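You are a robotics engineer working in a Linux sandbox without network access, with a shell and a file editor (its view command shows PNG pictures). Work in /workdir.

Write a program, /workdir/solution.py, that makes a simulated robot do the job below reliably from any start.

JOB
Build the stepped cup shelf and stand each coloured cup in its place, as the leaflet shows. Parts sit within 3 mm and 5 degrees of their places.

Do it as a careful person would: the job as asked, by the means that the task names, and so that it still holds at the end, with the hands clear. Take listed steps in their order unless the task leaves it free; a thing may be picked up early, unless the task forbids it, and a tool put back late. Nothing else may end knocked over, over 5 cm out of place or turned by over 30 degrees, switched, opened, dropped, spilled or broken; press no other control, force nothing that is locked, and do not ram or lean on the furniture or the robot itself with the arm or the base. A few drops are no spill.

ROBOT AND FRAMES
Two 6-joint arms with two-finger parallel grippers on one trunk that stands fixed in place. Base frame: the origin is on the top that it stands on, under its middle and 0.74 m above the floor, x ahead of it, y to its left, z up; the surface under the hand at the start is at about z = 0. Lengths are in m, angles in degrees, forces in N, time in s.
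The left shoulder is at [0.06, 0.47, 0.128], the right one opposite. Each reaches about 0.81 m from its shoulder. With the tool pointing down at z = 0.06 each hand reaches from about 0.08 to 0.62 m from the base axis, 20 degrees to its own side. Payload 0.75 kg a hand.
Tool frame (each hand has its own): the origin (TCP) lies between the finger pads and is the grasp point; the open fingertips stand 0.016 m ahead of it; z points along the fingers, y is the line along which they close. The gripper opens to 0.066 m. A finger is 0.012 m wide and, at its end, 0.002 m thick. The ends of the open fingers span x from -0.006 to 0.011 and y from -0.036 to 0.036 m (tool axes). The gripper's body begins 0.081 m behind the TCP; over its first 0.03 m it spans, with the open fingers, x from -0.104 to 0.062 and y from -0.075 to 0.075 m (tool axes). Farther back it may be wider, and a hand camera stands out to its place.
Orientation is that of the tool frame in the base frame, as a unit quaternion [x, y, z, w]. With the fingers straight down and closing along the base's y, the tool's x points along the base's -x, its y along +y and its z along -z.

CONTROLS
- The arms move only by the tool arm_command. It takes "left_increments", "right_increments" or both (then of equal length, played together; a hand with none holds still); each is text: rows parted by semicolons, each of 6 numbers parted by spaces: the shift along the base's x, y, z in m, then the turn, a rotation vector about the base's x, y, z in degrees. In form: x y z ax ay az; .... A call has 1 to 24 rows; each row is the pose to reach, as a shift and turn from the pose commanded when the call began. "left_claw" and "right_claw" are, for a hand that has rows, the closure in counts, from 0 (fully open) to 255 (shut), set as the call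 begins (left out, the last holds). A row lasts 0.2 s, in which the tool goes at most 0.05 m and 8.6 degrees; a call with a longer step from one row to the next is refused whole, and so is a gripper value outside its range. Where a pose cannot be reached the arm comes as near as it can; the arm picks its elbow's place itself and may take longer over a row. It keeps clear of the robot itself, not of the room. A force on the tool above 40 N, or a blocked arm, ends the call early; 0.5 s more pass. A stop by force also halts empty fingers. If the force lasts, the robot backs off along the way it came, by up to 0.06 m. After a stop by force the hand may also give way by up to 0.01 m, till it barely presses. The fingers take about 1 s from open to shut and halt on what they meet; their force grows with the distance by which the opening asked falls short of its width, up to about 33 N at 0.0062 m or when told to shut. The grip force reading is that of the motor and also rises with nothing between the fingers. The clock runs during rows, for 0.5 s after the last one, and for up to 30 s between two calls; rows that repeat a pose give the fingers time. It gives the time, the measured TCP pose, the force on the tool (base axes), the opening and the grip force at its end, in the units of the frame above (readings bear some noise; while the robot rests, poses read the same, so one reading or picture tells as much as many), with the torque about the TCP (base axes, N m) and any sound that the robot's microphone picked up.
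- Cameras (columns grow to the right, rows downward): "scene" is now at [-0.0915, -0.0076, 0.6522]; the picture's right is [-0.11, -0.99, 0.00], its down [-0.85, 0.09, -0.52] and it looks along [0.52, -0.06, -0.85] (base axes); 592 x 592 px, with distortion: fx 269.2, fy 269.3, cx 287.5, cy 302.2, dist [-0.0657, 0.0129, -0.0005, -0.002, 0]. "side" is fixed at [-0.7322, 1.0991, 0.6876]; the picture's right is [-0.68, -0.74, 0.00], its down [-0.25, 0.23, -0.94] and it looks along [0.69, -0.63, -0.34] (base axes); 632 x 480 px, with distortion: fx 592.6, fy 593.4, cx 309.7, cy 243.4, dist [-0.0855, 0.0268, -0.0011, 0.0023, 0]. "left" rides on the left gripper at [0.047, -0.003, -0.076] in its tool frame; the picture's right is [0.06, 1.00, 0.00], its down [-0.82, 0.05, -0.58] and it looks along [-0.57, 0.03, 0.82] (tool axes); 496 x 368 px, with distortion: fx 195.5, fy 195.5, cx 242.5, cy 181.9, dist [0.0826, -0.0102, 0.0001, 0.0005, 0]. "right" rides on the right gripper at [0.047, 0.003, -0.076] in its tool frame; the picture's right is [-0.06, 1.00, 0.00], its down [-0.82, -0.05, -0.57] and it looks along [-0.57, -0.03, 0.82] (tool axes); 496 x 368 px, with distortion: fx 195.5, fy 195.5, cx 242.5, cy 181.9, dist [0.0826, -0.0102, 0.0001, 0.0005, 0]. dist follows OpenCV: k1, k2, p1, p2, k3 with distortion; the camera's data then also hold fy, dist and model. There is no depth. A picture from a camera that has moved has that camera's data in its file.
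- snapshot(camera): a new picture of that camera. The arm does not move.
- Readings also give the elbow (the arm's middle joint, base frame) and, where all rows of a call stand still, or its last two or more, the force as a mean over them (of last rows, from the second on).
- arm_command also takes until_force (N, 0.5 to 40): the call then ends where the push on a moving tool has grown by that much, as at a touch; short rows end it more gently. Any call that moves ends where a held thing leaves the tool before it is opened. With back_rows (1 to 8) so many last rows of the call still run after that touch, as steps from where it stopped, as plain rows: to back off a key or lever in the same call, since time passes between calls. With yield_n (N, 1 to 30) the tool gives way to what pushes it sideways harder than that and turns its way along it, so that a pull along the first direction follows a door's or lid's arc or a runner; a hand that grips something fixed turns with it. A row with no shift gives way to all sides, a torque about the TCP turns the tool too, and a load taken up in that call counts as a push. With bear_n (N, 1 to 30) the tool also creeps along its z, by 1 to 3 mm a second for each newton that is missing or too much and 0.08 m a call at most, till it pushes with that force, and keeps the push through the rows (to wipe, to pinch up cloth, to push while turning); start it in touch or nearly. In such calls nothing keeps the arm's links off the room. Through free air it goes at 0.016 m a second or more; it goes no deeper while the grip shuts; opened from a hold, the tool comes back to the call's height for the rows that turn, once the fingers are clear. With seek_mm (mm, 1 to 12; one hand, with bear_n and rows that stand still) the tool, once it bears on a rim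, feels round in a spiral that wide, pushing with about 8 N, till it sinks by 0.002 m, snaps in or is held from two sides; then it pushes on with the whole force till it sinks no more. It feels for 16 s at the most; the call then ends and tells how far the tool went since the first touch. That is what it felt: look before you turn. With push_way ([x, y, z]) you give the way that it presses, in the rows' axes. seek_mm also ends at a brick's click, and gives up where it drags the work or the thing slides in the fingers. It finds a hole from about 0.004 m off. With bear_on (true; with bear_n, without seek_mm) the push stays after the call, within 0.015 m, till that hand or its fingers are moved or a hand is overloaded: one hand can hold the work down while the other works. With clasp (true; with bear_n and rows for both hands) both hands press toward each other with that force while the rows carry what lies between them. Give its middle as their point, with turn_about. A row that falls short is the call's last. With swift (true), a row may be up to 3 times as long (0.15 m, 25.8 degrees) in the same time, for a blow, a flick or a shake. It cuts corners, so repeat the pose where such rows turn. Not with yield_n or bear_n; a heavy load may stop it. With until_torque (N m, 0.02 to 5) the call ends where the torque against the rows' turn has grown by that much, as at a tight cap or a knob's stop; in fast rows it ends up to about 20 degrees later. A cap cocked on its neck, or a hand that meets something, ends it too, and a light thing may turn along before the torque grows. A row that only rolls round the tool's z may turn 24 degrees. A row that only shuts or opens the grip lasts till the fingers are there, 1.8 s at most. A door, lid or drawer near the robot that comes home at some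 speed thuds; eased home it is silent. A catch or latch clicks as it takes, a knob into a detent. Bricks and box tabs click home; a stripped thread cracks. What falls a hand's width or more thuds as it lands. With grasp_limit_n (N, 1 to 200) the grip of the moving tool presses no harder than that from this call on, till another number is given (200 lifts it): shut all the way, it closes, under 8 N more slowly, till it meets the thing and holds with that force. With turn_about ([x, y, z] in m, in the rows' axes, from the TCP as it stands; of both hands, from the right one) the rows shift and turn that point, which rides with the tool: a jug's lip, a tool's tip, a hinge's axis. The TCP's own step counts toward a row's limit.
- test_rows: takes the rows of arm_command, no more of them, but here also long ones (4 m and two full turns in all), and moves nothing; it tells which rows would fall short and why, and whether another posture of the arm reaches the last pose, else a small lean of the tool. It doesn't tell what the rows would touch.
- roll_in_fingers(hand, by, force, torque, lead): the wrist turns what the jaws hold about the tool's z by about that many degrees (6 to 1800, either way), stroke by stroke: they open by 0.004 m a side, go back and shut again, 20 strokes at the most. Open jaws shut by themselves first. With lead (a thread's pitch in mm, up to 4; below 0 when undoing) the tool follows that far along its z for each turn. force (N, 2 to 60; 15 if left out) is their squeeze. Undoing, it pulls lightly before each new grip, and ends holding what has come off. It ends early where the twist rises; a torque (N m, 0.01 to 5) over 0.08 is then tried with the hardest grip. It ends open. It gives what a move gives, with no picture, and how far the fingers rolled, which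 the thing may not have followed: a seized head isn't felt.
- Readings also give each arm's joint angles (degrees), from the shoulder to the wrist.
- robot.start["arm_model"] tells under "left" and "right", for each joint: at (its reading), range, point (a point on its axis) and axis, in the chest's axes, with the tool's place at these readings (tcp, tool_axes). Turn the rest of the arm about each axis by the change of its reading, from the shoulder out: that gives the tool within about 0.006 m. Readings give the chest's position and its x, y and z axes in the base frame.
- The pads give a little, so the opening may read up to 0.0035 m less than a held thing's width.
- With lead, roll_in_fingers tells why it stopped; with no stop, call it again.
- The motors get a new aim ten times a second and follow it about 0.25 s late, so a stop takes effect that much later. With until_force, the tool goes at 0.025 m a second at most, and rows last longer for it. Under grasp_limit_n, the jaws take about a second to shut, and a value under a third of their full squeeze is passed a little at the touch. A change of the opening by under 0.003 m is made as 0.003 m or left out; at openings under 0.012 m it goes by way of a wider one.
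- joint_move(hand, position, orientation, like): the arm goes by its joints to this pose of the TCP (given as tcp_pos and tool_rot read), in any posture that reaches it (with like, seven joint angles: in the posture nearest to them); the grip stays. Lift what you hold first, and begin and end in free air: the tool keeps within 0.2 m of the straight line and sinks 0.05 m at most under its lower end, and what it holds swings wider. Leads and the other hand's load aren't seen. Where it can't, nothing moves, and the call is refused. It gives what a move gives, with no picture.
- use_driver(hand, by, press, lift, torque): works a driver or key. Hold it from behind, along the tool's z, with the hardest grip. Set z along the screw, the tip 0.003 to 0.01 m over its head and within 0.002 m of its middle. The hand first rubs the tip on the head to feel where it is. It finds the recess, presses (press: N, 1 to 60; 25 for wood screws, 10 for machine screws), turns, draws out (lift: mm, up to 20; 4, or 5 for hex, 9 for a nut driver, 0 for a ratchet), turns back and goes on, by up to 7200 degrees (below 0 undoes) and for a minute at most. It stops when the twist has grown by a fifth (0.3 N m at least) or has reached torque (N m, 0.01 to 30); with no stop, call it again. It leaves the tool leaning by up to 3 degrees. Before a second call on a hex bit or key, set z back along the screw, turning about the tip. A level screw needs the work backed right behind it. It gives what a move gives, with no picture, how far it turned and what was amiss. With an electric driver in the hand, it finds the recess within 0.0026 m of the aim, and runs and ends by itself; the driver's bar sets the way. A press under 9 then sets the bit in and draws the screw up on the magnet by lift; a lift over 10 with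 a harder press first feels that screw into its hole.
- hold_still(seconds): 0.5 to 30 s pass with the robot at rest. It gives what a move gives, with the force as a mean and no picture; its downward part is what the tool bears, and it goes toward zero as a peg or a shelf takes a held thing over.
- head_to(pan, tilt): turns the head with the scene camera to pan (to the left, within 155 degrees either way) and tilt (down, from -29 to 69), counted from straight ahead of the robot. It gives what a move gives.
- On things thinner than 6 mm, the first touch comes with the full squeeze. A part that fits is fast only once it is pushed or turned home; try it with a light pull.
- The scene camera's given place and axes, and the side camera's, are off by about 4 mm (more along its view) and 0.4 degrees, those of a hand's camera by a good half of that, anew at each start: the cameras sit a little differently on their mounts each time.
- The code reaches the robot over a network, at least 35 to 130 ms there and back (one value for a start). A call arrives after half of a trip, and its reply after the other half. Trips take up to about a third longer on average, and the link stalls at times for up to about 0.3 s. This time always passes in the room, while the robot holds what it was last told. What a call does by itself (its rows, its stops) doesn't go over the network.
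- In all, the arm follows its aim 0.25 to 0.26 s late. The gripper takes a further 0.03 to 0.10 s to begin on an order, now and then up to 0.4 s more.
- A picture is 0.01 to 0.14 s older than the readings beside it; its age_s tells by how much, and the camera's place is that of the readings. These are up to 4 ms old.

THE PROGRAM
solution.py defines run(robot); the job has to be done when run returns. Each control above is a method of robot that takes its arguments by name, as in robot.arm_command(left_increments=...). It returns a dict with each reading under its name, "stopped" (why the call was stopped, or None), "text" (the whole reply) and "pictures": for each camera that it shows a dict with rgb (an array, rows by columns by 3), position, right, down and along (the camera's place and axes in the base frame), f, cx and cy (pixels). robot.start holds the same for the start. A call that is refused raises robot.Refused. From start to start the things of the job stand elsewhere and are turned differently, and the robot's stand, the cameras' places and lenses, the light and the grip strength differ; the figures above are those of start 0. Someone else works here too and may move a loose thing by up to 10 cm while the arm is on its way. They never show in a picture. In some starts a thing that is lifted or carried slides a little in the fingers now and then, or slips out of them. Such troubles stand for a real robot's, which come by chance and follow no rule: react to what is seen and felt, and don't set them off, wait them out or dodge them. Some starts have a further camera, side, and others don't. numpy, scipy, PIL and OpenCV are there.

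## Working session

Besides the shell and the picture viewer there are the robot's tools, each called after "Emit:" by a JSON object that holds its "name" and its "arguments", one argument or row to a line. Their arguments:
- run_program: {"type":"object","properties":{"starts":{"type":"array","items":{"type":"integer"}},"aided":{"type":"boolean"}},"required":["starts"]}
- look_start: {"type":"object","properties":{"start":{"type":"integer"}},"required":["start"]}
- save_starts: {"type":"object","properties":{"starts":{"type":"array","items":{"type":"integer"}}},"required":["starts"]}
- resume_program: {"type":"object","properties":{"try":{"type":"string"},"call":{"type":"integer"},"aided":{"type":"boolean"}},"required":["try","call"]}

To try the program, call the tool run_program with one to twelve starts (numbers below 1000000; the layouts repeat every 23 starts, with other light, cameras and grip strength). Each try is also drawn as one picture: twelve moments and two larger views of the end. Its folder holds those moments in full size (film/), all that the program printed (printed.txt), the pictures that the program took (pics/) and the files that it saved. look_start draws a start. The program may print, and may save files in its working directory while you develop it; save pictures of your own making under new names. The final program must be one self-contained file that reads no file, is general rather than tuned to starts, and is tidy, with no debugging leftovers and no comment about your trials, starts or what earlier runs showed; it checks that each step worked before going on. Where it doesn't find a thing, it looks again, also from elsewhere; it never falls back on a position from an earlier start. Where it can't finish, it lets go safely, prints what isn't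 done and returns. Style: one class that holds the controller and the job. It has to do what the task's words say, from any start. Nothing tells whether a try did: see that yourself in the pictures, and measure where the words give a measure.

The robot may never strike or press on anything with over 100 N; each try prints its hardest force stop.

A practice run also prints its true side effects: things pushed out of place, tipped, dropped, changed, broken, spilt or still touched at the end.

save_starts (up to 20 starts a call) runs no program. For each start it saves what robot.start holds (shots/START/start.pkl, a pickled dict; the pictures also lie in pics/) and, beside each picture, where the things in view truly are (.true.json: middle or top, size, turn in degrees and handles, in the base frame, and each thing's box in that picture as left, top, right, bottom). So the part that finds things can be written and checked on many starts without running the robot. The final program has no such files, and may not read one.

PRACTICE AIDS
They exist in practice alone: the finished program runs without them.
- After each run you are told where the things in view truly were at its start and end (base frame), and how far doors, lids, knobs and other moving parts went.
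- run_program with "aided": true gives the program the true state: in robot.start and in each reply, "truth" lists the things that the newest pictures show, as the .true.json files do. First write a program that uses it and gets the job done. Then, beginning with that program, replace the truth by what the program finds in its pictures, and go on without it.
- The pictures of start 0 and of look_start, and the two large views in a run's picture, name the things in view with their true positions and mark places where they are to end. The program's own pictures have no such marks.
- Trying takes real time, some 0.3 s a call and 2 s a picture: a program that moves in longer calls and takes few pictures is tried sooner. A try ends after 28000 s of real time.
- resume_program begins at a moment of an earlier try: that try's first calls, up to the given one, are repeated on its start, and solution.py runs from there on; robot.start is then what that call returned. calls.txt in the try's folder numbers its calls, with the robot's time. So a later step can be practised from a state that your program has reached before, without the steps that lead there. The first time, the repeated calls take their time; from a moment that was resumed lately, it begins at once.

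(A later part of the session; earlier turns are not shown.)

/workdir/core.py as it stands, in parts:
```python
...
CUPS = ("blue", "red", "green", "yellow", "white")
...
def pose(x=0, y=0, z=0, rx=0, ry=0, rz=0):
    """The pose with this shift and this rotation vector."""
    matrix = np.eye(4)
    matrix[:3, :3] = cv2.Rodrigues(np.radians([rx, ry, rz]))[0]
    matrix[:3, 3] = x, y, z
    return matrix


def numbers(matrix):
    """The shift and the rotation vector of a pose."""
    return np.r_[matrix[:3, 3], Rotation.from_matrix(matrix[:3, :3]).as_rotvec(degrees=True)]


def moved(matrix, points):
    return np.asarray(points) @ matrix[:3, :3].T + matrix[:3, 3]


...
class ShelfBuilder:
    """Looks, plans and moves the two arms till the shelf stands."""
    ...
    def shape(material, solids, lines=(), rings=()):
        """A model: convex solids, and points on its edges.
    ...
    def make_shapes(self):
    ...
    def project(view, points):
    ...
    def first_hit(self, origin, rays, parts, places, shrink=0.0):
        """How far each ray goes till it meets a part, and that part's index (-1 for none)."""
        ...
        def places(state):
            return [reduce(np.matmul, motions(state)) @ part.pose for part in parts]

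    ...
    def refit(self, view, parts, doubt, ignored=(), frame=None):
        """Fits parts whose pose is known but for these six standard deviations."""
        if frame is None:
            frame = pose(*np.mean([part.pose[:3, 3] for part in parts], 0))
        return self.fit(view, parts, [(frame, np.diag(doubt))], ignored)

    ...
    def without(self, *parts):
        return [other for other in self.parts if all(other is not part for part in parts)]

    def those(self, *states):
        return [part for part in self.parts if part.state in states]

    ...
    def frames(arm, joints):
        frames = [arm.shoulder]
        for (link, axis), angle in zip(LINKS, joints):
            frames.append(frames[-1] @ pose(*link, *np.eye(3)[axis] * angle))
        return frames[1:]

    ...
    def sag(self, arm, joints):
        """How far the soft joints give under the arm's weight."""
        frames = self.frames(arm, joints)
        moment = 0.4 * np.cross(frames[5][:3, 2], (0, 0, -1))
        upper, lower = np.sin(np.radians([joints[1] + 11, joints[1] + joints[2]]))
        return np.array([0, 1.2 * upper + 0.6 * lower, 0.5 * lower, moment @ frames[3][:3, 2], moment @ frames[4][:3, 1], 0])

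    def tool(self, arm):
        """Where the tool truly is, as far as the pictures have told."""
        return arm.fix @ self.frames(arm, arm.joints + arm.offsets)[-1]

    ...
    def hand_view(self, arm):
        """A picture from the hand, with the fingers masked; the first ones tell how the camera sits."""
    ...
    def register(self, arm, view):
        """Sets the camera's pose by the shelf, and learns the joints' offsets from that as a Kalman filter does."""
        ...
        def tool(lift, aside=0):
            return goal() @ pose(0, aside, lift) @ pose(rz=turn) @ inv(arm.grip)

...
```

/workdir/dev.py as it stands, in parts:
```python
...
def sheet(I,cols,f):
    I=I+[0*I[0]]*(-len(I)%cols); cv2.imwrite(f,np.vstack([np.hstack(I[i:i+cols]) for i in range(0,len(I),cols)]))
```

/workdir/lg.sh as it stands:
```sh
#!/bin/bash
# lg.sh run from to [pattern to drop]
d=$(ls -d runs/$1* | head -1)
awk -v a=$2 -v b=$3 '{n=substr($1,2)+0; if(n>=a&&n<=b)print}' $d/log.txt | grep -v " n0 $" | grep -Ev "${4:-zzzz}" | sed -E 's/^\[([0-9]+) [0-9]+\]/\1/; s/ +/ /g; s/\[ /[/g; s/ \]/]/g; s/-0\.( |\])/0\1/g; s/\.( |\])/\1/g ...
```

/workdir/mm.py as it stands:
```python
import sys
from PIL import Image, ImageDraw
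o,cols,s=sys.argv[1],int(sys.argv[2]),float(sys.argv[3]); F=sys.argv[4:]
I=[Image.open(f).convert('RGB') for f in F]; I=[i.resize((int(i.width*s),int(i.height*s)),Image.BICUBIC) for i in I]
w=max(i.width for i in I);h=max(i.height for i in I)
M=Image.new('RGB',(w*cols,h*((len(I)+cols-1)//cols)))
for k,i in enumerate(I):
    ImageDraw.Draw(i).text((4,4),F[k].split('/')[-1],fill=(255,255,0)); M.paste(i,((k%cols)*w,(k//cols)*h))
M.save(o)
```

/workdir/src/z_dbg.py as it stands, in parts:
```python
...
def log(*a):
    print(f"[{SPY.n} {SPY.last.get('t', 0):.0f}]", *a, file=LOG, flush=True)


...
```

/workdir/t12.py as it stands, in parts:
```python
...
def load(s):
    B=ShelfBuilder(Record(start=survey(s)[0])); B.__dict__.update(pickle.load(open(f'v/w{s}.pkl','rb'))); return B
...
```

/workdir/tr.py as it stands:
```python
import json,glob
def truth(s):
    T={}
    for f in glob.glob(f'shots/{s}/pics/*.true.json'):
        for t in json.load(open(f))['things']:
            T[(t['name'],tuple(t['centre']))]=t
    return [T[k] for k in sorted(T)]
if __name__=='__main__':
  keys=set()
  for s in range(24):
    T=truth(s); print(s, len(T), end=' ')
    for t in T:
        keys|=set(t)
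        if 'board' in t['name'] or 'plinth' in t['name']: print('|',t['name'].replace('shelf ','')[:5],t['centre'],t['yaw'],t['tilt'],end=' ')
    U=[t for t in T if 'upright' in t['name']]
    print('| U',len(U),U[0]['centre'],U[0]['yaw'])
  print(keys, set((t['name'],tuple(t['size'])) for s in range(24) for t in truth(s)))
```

View /workdir/v/a.jpg

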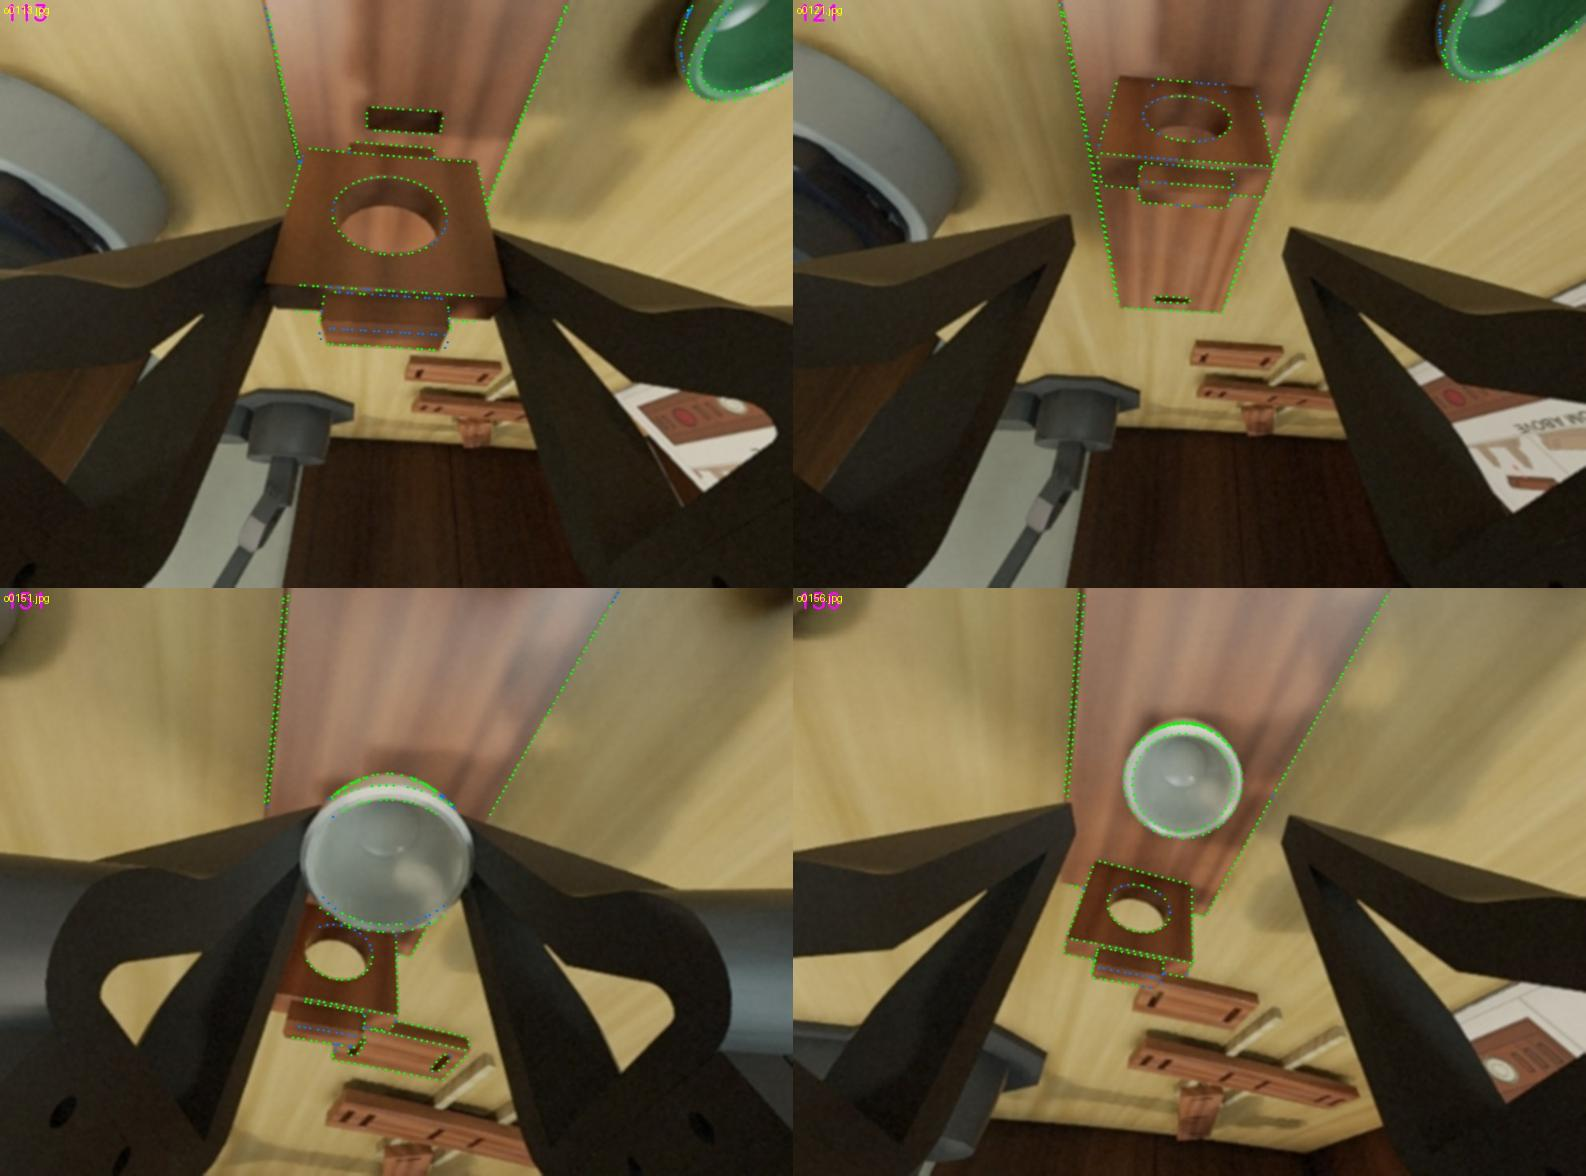

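```bash
cd /workdir && ./lg.sh 013 444 600 "fit (red|green|yellow|short|upright [2-8]|white|blue)|plinth true|travel|claw" | head -50; d=runs/013_start0; python3 mm.py v/a.jpg 2 0.8 $d/o0449.jpg $d/o0456.jpg $d/o0292.jpg $d/o0298.jpg
```

```text
444 fit plinth 11 m0.50 n435 [1 0.2 0.6 0.1 -0.2 0]
444 look left shelf True off [-0.4 0.5 -0.3 2.4 -0.4 -0.5] fix [0.2 0.2 0.2 0 0.2 0] w65.9
444 SITS yellow True (array([0.7, -0.2, 1.5]), array([0.4, 0.3]), np.float64(29.99971458636618))
444 ===== build_in 11 cpu 119
444 PICK medium right lean 30 ease 0.65 [406.9 -540.1 10.7]
449 look right shelf False off [-0.2 -0.4 0.2 1.2 -1.5 1.7] fix [0 0 0 0 0 0] w65.9
449 fit medium 1 m0.57 n202 [-9 -3 3.3 2.2 -0.1 0.5]
449 fit medium 1 m0.56 n201 [0 0 0 0 0 0]
449 fit medium 1 m0.16 n175 [0 0 0 0 0 0]
449 fit medium 1 m0.16 n175 [0 0 0 0 0 0]
449 fit medium 1 m0.56 n201 [0 0 0 0 0 0]
450 settle 1 [1.3 0.6]
451 follow 1 miss [1.3 -0.4] F [1 -0.1 2.3]
453 follow 1 miss [2 -1.6] F [-0.1 0.6 -5.3]
453 PUT medium
456 fit medium 1 m0.66 n200 [0 0.3 0.1 0.1 0 0.3]
456 fit plinth 12 m0.34 n152 [-0.4 -3.7 -4.3 0.1 -0.5 -0.3]
456 look right shelf True off [-0.5 -0.6 0 1.4 -1.4 1.6] fix [0.4 -0.7 -0.9 -0.2 -0.1 0] w57.6
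456 held true-est [0.7 -6 -3.6] yaw -87/-87.1 tilt 0/0.2
460 settle 3 [0.8 -1.5]
461 follow 1 miss [8.4 18.3] F [0.4 2.5 15.1]
464 fit medium 1 m0.69 n189 [0.1 0 0.4 0 -1.6 -0.1]
464 fit plinth 12 m0.37 n135 [-1.5 -0.4 -0.9 0 0.1 -0.1]
464 look right shelf True off [-0.5 -0.7 0 1.4 -1.3 1.6] fix [0.3 -0.2 -0.6 -0.1 0.1 0] w57.6
464 held true-est [0.2 -6.2 -3.9] yaw -88/-88.0 tilt 2/2.2
466 settle 1 [0.5 0.5]
467 follow 1 miss [7 18.2] F [0.4 1.3 14]
470 fit medium 1 m0.69 n187 [0 0 0.3 -0.1 -1.8 0]
470 fit plinth 12 m0.49 n126 [-0.3 0.4 -0.1 0.2 0 -0.1]
470 look right shelf True off [-0.5 -0.7 0.1 1.4 -1.3 1.6] fix [0.2 0 -0.1 -0.1 0 0] w57.6
470 held true-est [1.1 -5.6 -3.2] yaw -88/-87.8 tilt 2/1.9
475 settle 4 [0.2 -1.4]
476 follow 1 miss [7.4 17.9] F [-0.4 2.8 12.9]
479 fit medium 1 m0.69 n185 [0 0 0.3 0 -1.5 0]
479 fit plinth 12 m0.39 n81 [-0.1 0.5 -0.1 0.1 -0.1 -0.3]
479 look right shelf True off [-0.5 -0.7 0.1 1.5 -1.3 1.6] fix [0.1 0.1 0 -0.1 -0.1 -0.1] w57.6
479 held true-est [0.8 -5.6 -3.4] yaw -88/-87.6 tilt 1/1.2
483 settle 3 [0.5 -0.3]
484 follow 1 miss [6.5 17.7] F [1 3 12.6]
487 fit medium 1 m0.69 n185 [-0.1 0 0.2 -0.1 -1.6 0.1]
487 fit plinth 12 m0.40 n68 [-0.5 0.2 0.1 0 0 -0.1]
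487 look right shelf True off [-0.5 -0.7 0.1 1.5 -1.3 1.6] fix [0.2 0.1 -0.1 -0.1 0 0] w57.6
487 held true-est [0.7 -5.7 -3.6] yaw -88/-88.0 tilt 2/1.6
490 settle 2 [0.8 -0.6]
491 follow 1 miss [8 17.5] F [-0.4 2.7 13.2]
493 TROUBLE the medium part does not go home
493 END cpu 121
```

View /workdir/v/a.jpg

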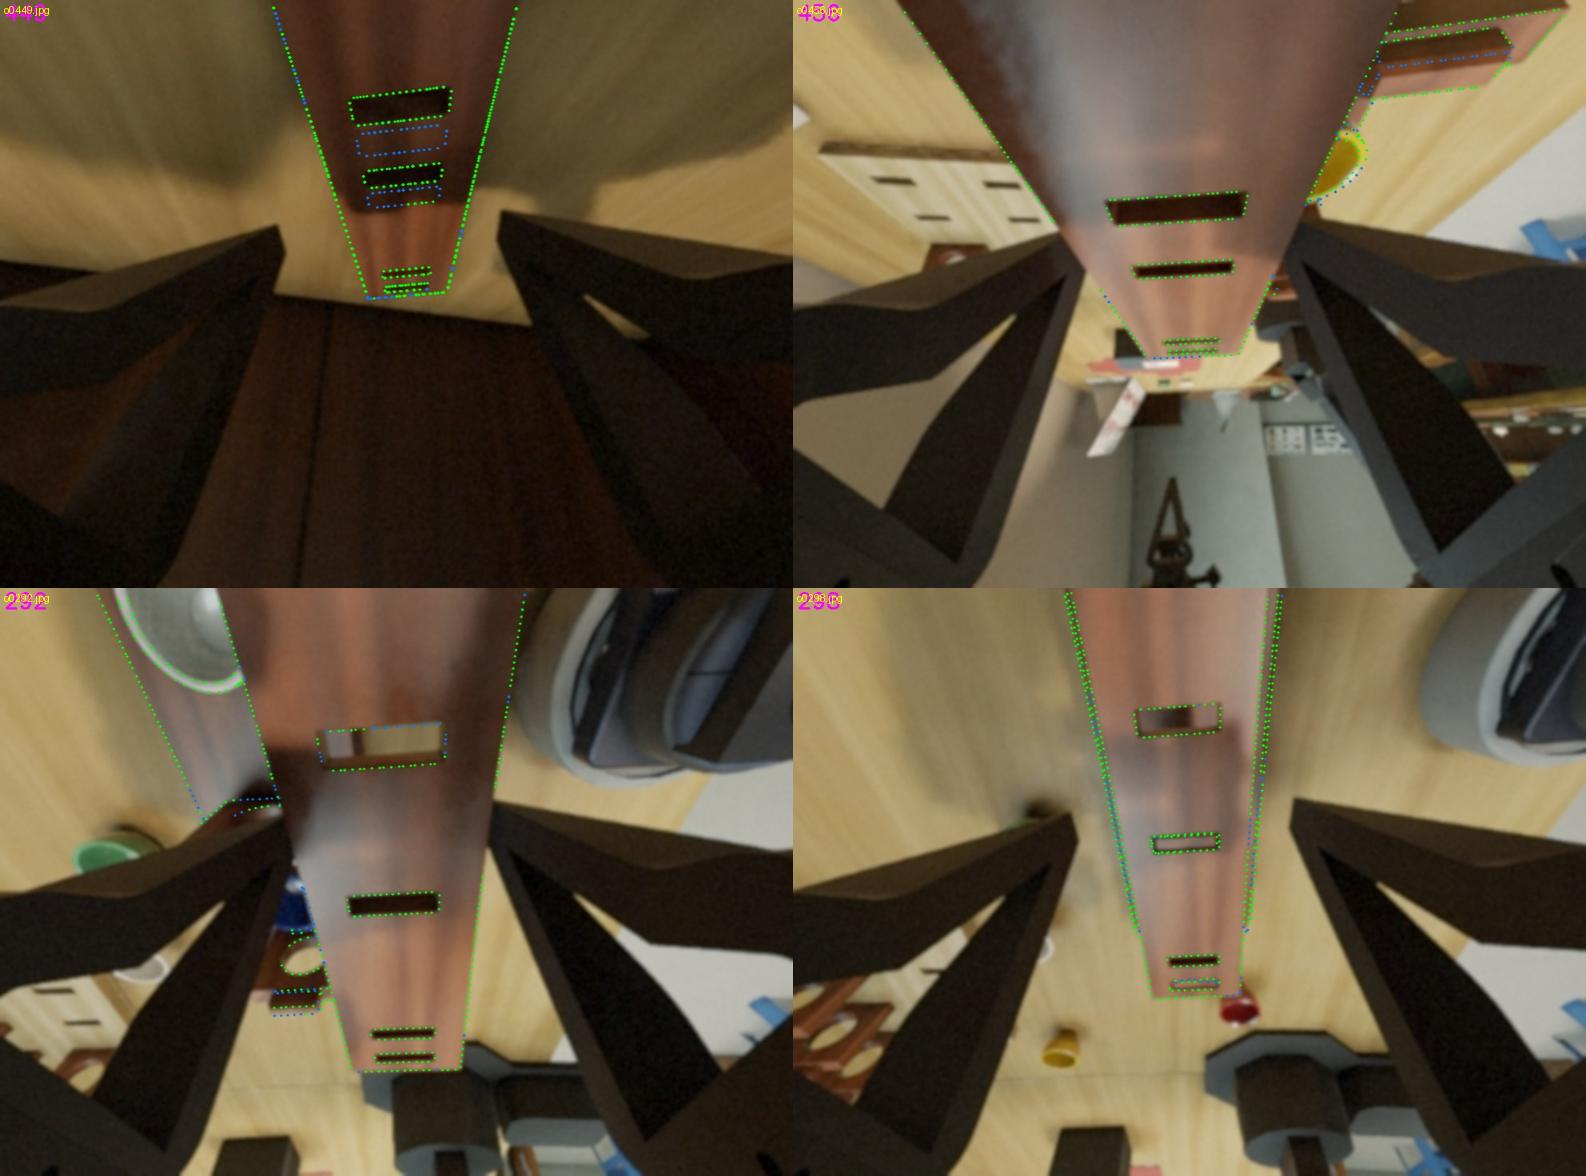

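```bash
cd /workdir && grep "true-est" runs/013_start0/log.txt | awk '{n=substr($1,2)+0; if(n>=280)print}' | sed -E 's/ +/ /g' | cut -c1-100 | tail -32; python3 - <<'E'
import pickle,numpy as np
C=pickle.load(open('runs/013_start0/calls.pkl','rb'))
for n,name,k,r in C:
    if 456<=n<=463 and name=='arm_command':
        print(n,len(k.get('right_increments','').split(';')),r['right_tcp_pos'],r['right_tool_rot'],r['right_contact_force'],r['right_wrist_torque'],[(t['name'][:6],t['centre'],t['yaw'],t['tilt']) for t in r.get('truth',[]) if 'medium' in t['name'] or 'plinth' in t['name']])
print(C[-1][3].keys())
E
```

```text
[353 738] plinth true-est [ 1.3 -5.7 0. -0.6]
[356 746] plinth true-est [ 1.2 -5.6 0. -0.6]
[363 760] plinth true-est [ 1.4 -5.5 0. -0.6]
[363 760] held true-est [ 2. -5.6 0.2] yaw 153/-87.7 tilt 1/3.3
[372 769] plinth true-est [ 1.3 -5.5 0. -0.6]
[375 779] plinth true-est [ 1.3 -5.5 0. -0.6]
[384 798] plinth true-est [ 1.2 -5.5 0. -0.6]
[384 798] held true-est [-0.8 -3.5 -4. ] yaw -26/47.4 tilt 1/5.9
[391 805] plinth true-est [ 1.2 -5.3 0. -0.7]
[393 808] plinth true-est [ 1.1 -5.2 0. -0.8]
[403 818] plinth true-est [ 1.1 -5.1 0. -0.8]
[403 818] held true-est [-1.3 -3. -4.4] yaw -24/63.0 tilt 2/3.5
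[410 825] plinth true-est [ 1. -5. 0. -0.8]
[412 828] plinth true-est [ 0.9 -4.9 0. -0.9]
[421 844] plinth true-est [ 0.6 -4.8 0. -0.8]
[421 844] held true-est [ 5.3 -5. -4.4] yaw 180/-87.0 tilt 1/5.4
[429 853] plinth true-est [ 0.4 -4.8 0. -0.8]
[432 863] plinth true-est [ 0.6 -4.9 0. -0.8]
[439 877] plinth true-est [ 0.8 -4.9 0. -0.8]
[439 877] held true-est [ 2.4 -4.8 -0.8] yaw 59/-57.3 tilt 1/0.8
[444 882] plinth true-est [ 0.8 -4.8 0. -0.8]
[449 897] plinth true-est [ 0.8 -4.8 0. -0.8]
[456 914] plinth true-est [ 1.5 -3.1 0. -0.4]
[456 914] held true-est [ 0.7 -6. -3.6] yaw -87/-87.1 tilt 0/0.2
[464 925] plinth true-est [ 1.7 -2.8 0. -0.4]
[464 925] held true-est [ 0.2 -6.2 -3.9] yaw -88/-88.0 tilt 2/2.2
[470 933] plinth true-est [ 1.8 -2.5 0. -0.3]
[470 933] held true-est [ 1.1 -5.6 -3.2] yaw -88/-87.8 tilt 2/1.9
[479 944] plinth true-est [ 1.9 -2.3 0. -0.2]
[479 944] held true-est [ 0.8 -5.6 -3.4] yaw -88/-87.6 tilt 1/1.2
[487 954] plinth true-est [ 2. -2.2 0. -0.1]
[487 954] held true-est [ 0.7 -5.7 -3.6] yaw -88/-88.0 tilt 2/1.6
457 5 [0.1857, 0.0286, 0.1779] [0.717, -0.658, -0.161, -0.163] [4.2, 7.7, -0.3] [-0.11, 0.04, 0.07] [('shelf ', [0.185, 0.033, 0.012], -88.0, 0), ('medium', [0.182, 0.034, 0.173], -87.0, 1)]
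458 1 [0.1856, 0.0286, 0.1715] [0.715, -0.66, -0.161, -0.166] [2.8, 7.5, 0.1] [0.02, -0.02, 0.09] [('shelf ', [0.185, 0.033, 0.012], -88.0, 0), ('medium', [0.182, 0.034, 0.167], -88.0, 1)]
459 1 [0.1851, 0.029, 0.171] [0.714, -0.66, -0.164, -0.167] [2.5, 6.7, -0.1] [-0.06, -0.03, -0.03] [('shelf ', [0.185, 0.033, 0.012], -88.0, 0), ('medium', [0.181, 0.034, 0.166], -88.0, 1)]
460 1 [0.185, 0.0291, 0.1714] [0.715, -0.658, -0.164, -0.167] [-0.3, -2.1, -3.6] [-0.02, 0.01, -0.06] [('shelf ', [0.185, 0.033, 0.012], -88.0, 0), ('medium', [0.181, 0.034, 0.167], -88.0, 1)]
461 4 [0.1849, 0.0372, 0.1695] [0.709, -0.655, -0.179, -0.188] [0.4, 2.5, 15.1] [-0.12, 0.06, -0.06] [('shelf ', [0.185, 0.033, 0.012], -88.0, 0), ('medium', [0.181, 0.043, 0.165], -88.0, 0)]
462 10 [0.1848, 0.0346, 0.1691] [0.709, -0.656, -0.178, -0.187] [0.1, -3.0, 12.9] [-0.07, 0.07, 0.05] [('shelf ', [0.185, 0.033, 0.012], -88.0, 0), ('medium', [0.182, 0.04, 0.165], -88.0, 0)]
463 7 [0.2471, 0.032, 0.1888] [0.713, -0.661, -0.165, -0.165] [-3.8, -7.3, -4.1] [0.04, -0.02, -0.07] [('shelf ', [0.185, 0.033, 0.012], -88.0, 0), ('medium', [0.244, 0.036, 0.184], -88.0, 2)]
dict_keys(['stopped', 't', 'left_tcp_pos', 'left_tool_rot', 'left_contact_force', 'left_wrist_torque', 'left_width', 'left_grasp_force', 'left_joint angles', 'left_elbow', 'right_tcp_pos', 'right_tool_rot', 'right_contact_force', 'right_wrist_torque', 'right_width', 'right_grasp_force', 'right_joint angles', 'right_elbow', "right joints allow a turn about the tool's z of", 'chest position', 'chest axes', 'head pan, tilt', 'truth'])
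```

```bash
cd /workdir
cat > rp.py <<'E'
from dev import *
SH=None
def pics(run):
    d=glob.glob(f'runs/{run}*')[0]; return [int(f[-8:-4]) for f in sorted(glob.glob(d+'/p[0-9]*.pkl'))]
def load(run,n):
    """builder in the state just before picture n; returns builder, arm (or None), truth"""
    global SH
    d=glob.glob(f'runs/{run}*')[0]; pic,st,T=pickle.load(open(f'{d}/p{n:04d}.pkl','rb'))
    B=ShelfBuilder.__new__(ShelfBuilder); SH=SH or B.make_shapes(); B.shapes=SH; B.__dict__.update(st)
    B.robot=Record(snapshot=lambda camera:{'pictures':{camera:pic}}); B.picture=pic
    p=np.array(pic['position'])*1000
    arm=None if pic['rgb'].shape[0]==592 else min(B.arms,key=lambda a:norm((B.frames(a,a.joints)[-1]@a.mount)[:3,3]-p))
    return B,arm,T
def truepose(T,name,near=None):
    c=[t for t in T or [] if name in t['name']]
    if not c: return None
    t=min(c,key=lambda t:0 if near is None else norm(np.array(t['centre'])*1000-near))
    return pose(*np.array(t['centre'])*1000,rz=t['yaw'])
E
cat > t13.py <<'E'
# free camera fits against the shelf, then a batch fit of the arm's error model
from rp import *
from scipy.optimize import least_squares
run=sys.argv[1]; D=[]
for n in pics(run):
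    B,arm,T=load(run,n)
    if arm is None or n<int(sys.argv[2]): continue
    v=B.hand_view(arm)
    if arm.held: arm.held.pose=B.tool(arm)@arm.grip
    if norm((B.plinth.pose-v.eye)[:2,3])>380 or not B.register(arm,v): continue
    if arm.held: arm.held.pose=B.tool(arm)@arm.grip
    sh=[p for p in B.those('built') if p.kind not in CUPS]
    r=B.refit(v,sh,(3,3,3,1,1,1),frame=v.eye)
    if r.count<100: continue
    D.append((n,arm.name,arm.joints.copy(),inv(r.places[0])@v.eye,inv(r.spread)/np.outer((3,3,3,1,1,1),(3,3,3,1,1,1)),r.match,r.count,arm.mount,np.median(arm.shifts,0),bool(arm.held)))
pickle.dump((D,B.plinth.pose),open('v/free.pkl','wb')); print(len(D))
E
export OMP_NUM_THREADS=1 OPENBLAS_NUM_THREADS=1; python3 t13.py 013 86
cat > t14.py <<'E'
from rp import *
from scipy.optimize import least_squares
D,P0=pickle.load(open('v/free.pkl','rb'))
B,_,_=load('013',86); A={a.name:a for a in B.arms}
P0=pose(185,33,12,rz=-88)
def res(x,show=False,grav=1):
    out=[]
    for n,h,q,E,info,m,c,mount,sh,held in D:
        i=h=='right'; a=A[h]
        eye=B.frames(a,q+x[6*i:6*i+6]+x[27:33]*B.sag(a,q)*grav)[-1]@pose(*sh)@mount@pose(*x[12+6*i:18+6*i])
        true=P0@pose(x[24],x[25],rz=x[26])@E
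        e=numbers(inv(true)@eye); C=inv(info)*9+np.diag([.3,.3,.3,.08,.08,.08])**2
        w=np.linalg.cholesky(inv(C)).T@e; out+=list(w)
        if show:
            p=np.array([0,0,120.]); print(n,h[0],'H' if held else ' ','m%.2f n%3.0f'%(m,c),e,'sd',np.sqrt(np.diag(inv(info)))[:3]*3,'at120',moved(pose(*e),p)-p)
    return np.r_[out,x[:12]/3,x[12:24]/np.array([1,1,1,.3,.3,.3]*2),x[24:27]/.4,x[27:]/.3]
r=least_squares(res,np.zeros(33),loss='soft_l1'); print(r.x[:12],r.x[12:24],r.x[24:27],r.x[27:],np.sqrt(np.mean(r.fun**2)),sep='\n'); res(r.x,True)
E
python3 t14.py | sed -E 's/ +/ /g'
```

```text
49
[-0.98 0.53 -0.42 2.43 -0.47 -0.59 -0.32 -0.95 0.88 1.89 -1.74 1.45]
[-0. -0.59 -0.24 0.17 0.04 0.02 0.28 0.09 -0.49 0.08 -0.04 -0.03]
[0.19 0.13 0.12]
[-0. -0.03 0.05 0.05 -0. 0. ]
0.7856547615923711
86 l m0.62 n331 [-1.48 4.09 1.01 1.41 0.34 0.53] sd [1.46 1.57 0.84] at120 [-0.75 1.14 0.98]
97 l H m0.48 n279 [ 2.12 -3.09 3.25 -0.52 -0.35 0.03] sd [2.96 1.18 0.8 ] at120 [ 1.38 -2. 3.24]
103 l m0.43 n278 [ 1.18 -0.82 1.41 -0.15 -0.23 0.2 ] sd [3.12 1.31 0.59] at120 [ 0.69 -0.51 1.4 ]
113 l H m0.69 n122 [-3.15 0.59 1.96 0.66 0.7 1.1 ] sd [2.7 3.51 1.95] at120 [-1.66 -0.79 1.94]
121 l m0.62 n158 [ 1.99 -0.03 -1.73 0.09 -0.54 -0.44] sd [3.13 1.33 0.83] at120 [ 0.87 -0.22 -1.73]
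134 l H m0.64 n119 [-1.74 1.3 -0.26 0.5 0.36 0.16] sd [2.69 3.28 2.08] at120 [-0.98 0.25 -0.27]
144 l m0.49 n295 [-0.87 0.37 2.56 -0.21 0.21 0.27] sd [0.98 0.78 1.09] at120 [-0.43 0.8 2.56]
151 l H m0.43 n168 [ 1.23 0.2 0.14 0.11 -0.64 0.06] sd [1.74 2.81 1.73] at120 [-0.12 -0.03 0.14]
156 l m0.54 n236 [ 0.61 0.69 0.49 0.2 -0.44 0.02] sd [1.72 1.68 1.1 ] at120 [-0.31 0.28 0.48]
161 r m0.51 n300 [-2.5 0.16 0.19 0.09 0.68 0.14] sd [1.32 0.92 0.92] at120 [-1.08 -0.02 0.18]
175 l m0.45 n346 [-0.12 -0.27 -0.25 -0.09 0.01 0.17] sd [1.01 0.74 0.41] at120 [-0.1 -0.07 -0.25]
183 l H m0.60 n197 [ 1.48 0.77 -0.13 0.14 -0.35 -0.08] sd [1.43 1.41 0.85] at120 [ 0.75 0.47 -0.13]
192 l m0.55 n336 [ 0.58 0.48 -0.25 0.08 -0.06 0.01] sd [1.14 0.69 0.38] at120 [ 0.45 0.31 -0.25]
195 l m0.46 n361 [ 1.5 0.34 2.14 -0.22 -0.37 0.37] sd [1.17 1.45 1.64] at120 [0.71 0.8 2.13]
203 l H m0.51 n354 [-0.71 0.71 -0.52 0.39 0.39 -0.36] sd [0.4 0.35 0.2 ] at120 [ 0.11 -0.11 -0.53]
210 l m0.46 n354 [-0.44 -0.75 -0.05 -0.31 0.24 0.18] sd [0.54 0.71 0.25] at120 [ 0.06 -0.11 -0.05]
213 l m0.44 n408 [-0.6 -0.38 0.14 -0.07 0.15 0.25] sd [0.63 0.49 0.3 ] at120 [-0.3 -0.23 0.14]
220 l H m0.46 n226 [ 0.78 0.5 -0.04 0.11 -0.18 0.03] sd [0.64 0.53 0.23] at120 [ 0.41 0.26 -0.04]
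229 l m0.45 n393 [-0.12 -0.41 -0.12 -0.18 0.11 -0.06] sd [0.56 0.69 0.23] at120 [ 0.11 -0.04 -0.12]
232 l m0.43 n472 [-0.02 -0.11 -0.05 0. -0.08 0.01] sd [0.56 0.4 0.25] at120 [-0.18 -0.12 -0.05]
239 l H m0.46 n249 [ 1.02 0.88 -0.22 0.26 -0.33 0.02] sd [0.56 0.44 0.23] at120 [ 0.33 0.34 -0.22]
248 l m0.48 n397 [-0.34 -0.52 0.15 -0.23 0.14 -0.06] sd [0.54 0.64 0.23] at120 [-0.04 -0.03 0.15]
250 l m0.48 n332 [-0.52 -0.34 0.03 -0.2 0.26 0.03] sd [0.71 0.62 0.28] at120 [0.03 0.08 0.02]
256 l H m0.47 n246 [ 1.07 0.63 -0.11 0.33 -0.34 0.03] sd [0.6 0.46 0.25] at120 [ 0.35 -0.05 -0.12]
264 l m0.46 n393 [-0.28 -0.18 -0.11 -0.13 0.18 -0.02] sd [0.54 0.68 0.23] at120 [ 0.11 0.09 -0.11]
267 l m0.44 n520 [-0.25 -0.27 0.15 -0. 0.05 0.12] sd [0.66 0.45 0.27] at120 [-0.15 -0.26 0.15]
274 l H m0.40 n394 [-0.15 0.22 0.06 0.12 -0.08 0.02] sd [0.53 0.36 0.25] at120 [-0.31 -0.03 0.06]
279 l m0.44 n511 [-0.58 -0.44 -0.2 -0.07 0.15 0.21] sd [0.58 0.46 0.27] at120 [-0.27 -0.29 -0.21]
310 l H m0.48 n158 [ 0.63 -0.55 0.54 -0.05 -0.1 -0.13] sd [1.21 1.46 0.83] at120 [ 0.42 -0.44 0.54]
319 l m0.55 n179 [ 0.46 0.05 -0.07 0.06 -0.04 -0.22] sd [1.32 1.94 0.81] at120 [ 0.37 -0.08 -0.07]
330 l H m0.61 n120 [ 0.72 -0.82 0.28 -0.1 -0.08 -0.22] sd [1.12 3.75 2.1 ] at120 [ 0.55 -0.6 0.28]
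337 l m0.59 n152 [ 1.43 -2.36 -1.31 -0.53 -0.18 -0.3 ] sd [1.32 2.21 1.27] at120 [ 1.05 -1.25 -1.32]
356 l m0.35 n143 [ 0.27 1.7 0.26 0.66 -0.21 -0.21] sd [8.74 5.53 4.3 ] at120 [-0.17 0.32 0.25]
363 l H m0.53 n275 [ 0.86 -0.85 0.45 -0.49 -0.12 -0.11] sd [0.39 0.6 0.22] at120 [0.62 0.17 0.44]
372 l m0.44 n324 [ 0.86 -0.41 0.65 -0.01 -0.24 0.01] sd [0.43 0.71 0.28] at120 [ 0.36 -0.38 0.65]
384 l H m0.52 n435 [-0.63 -0.33 0.27 -0.08 0.13 -0.13] sd [0.57 0.42 0.29] at120 [-0.36 -0.16 0.27]
391 l m0.53 n425 [-0.35 -0.18 -0.02 -0.16 0.2 -0.13] sd [0.62 0.53 0.3 ] at120 [ 0.08 0.15 -0.02]
393 l m0.51 n314 [-0.56 -0.55 -0.25 -0.14 0.29 -0.23] sd [0.76 0.75 0.28] at120 [ 0.04 -0.25 -0.26]
403 l H m0.53 n339 [-0.41 -0.2 -0.16 -0.13 0.21 -0.22] sd [0.6 0.46 0.24] at120 [ 0.04 0.07 -0.16]
410 l m0.49 n359 [-0.5 -0.42 -0.09 -0.19 0.2 -0.2 ] sd [0.69 0.61 0.26] at120 [-0.07 -0.02 -0.09]
412 l m0.50 n340 [-0.65 -0.6 -0.25 -0.14 0.26 -0.16] sd [0.75 0.72 0.28] at120 [-0.11 -0.31 -0.25]
421 l H m0.50 n287 [-0.12 0.32 0.87 0.03 0.03 -0.09] sd [0.86 0.67 1.01] at120 [-0.05 0.25 0.87]
429 l m0.53 n337 [ 0.45 0.01 1.36 -0.13 -0.12 -0.14] sd [0.81 0.92 0.86] at120 [0.21 0.28 1.36]
432 l m0.48 n397 [-0.68 -0.15 0.04 -0.13 0.3 -0.17] sd [0.67 0.61 0.28] at120 [-0.05 0.13 0.04]
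439 l H m0.46 n311 [ 0.59 -0.92 0.23 -0.3 -0.22 -0.03] sd [0.64 0.56 0.28] at120 [ 0.13 -0.29 0.23]
444 l m0.49 n426 [-0.07 0.02 -0.1 -0.1 0.05 -0.12] sd [0.65 0.51 0.23] at120 [ 0.02 0.22 -0.1 ]
456 r H m0.45 n129 [ 4.53 -1.45 1.31 -0.26 -0.56 -0.67] sd [1.78 1.49 1.37] at120 [ 3.36 -0.89 1.31]
464 r H m0.35 n120 [-0.27 -4.11 1.14 -1.75 0.93 0.37] sd [3.09 1.82 1.69] at120 [ 1.66 -0.45 1.07]
470 r H m0.49 n120 [ 1.18 -2.62 -0.29 -1.37 -0.02 -0.13] sd [2.14 1.34 1.05] at120 [ 1.14 0.26 -0.32]
```

```bash
cd /workdir && cat > t15.py <<'E'
from rp import *
I=[]
for n in pics('013'):
    B,arm,T=load('013',n)
    if arm is None: continue
    v=B.hand_view(arm)
    for p in B.parts:
        if p.kind in CUPS:
            if p.state=='held': p.pose=B.tool(arm)@arm.grip
            d=p.pose[:3,3]-v.eye[:3,3]; u=B.project(v,p.pose[None,:3,3])[0]
            r=195*30/norm(d); el=np.degrees(np.arcsin(-d[2]/norm(d)))
            if d@v.eye[:3,2]>30 and r<u[0]<496-r and r<u[1]<368-r and v.free[int(u[1]),int(u[0])] and B.first_hit(v.eye[:3,3],d[None],B.without(p),[q.pose for q in B.without(p)])[0][0]>1 and norm(d)<300:
                im=cv2.warpAffine((255*(B.picture['rgb']/255.)**.7).astype(np.uint8),np.array([[100/r/1.3,0,100-u[0]*100/r/1.3],[0,100/r/1.3,100-u[1]*100/r/1.3]]),(200,200),flags=cv2.INTER_CUBIC)[:,:,::-1].copy()
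                cv2.putText(im,f'{n} d{norm(d):.0f} e{el:.0f}',(2,14),0,.5,(255,0,255),1); I.append((el,im))
I.sort(key=lambda a:a[0]); print(len(I)); I=[i for _,i in I]; sheet(I[:16]+I[16::max(1,(len(I)-16)//16)][:16],8,'v/a.jpg')
E
python3 t15.py
```

```text
94
```

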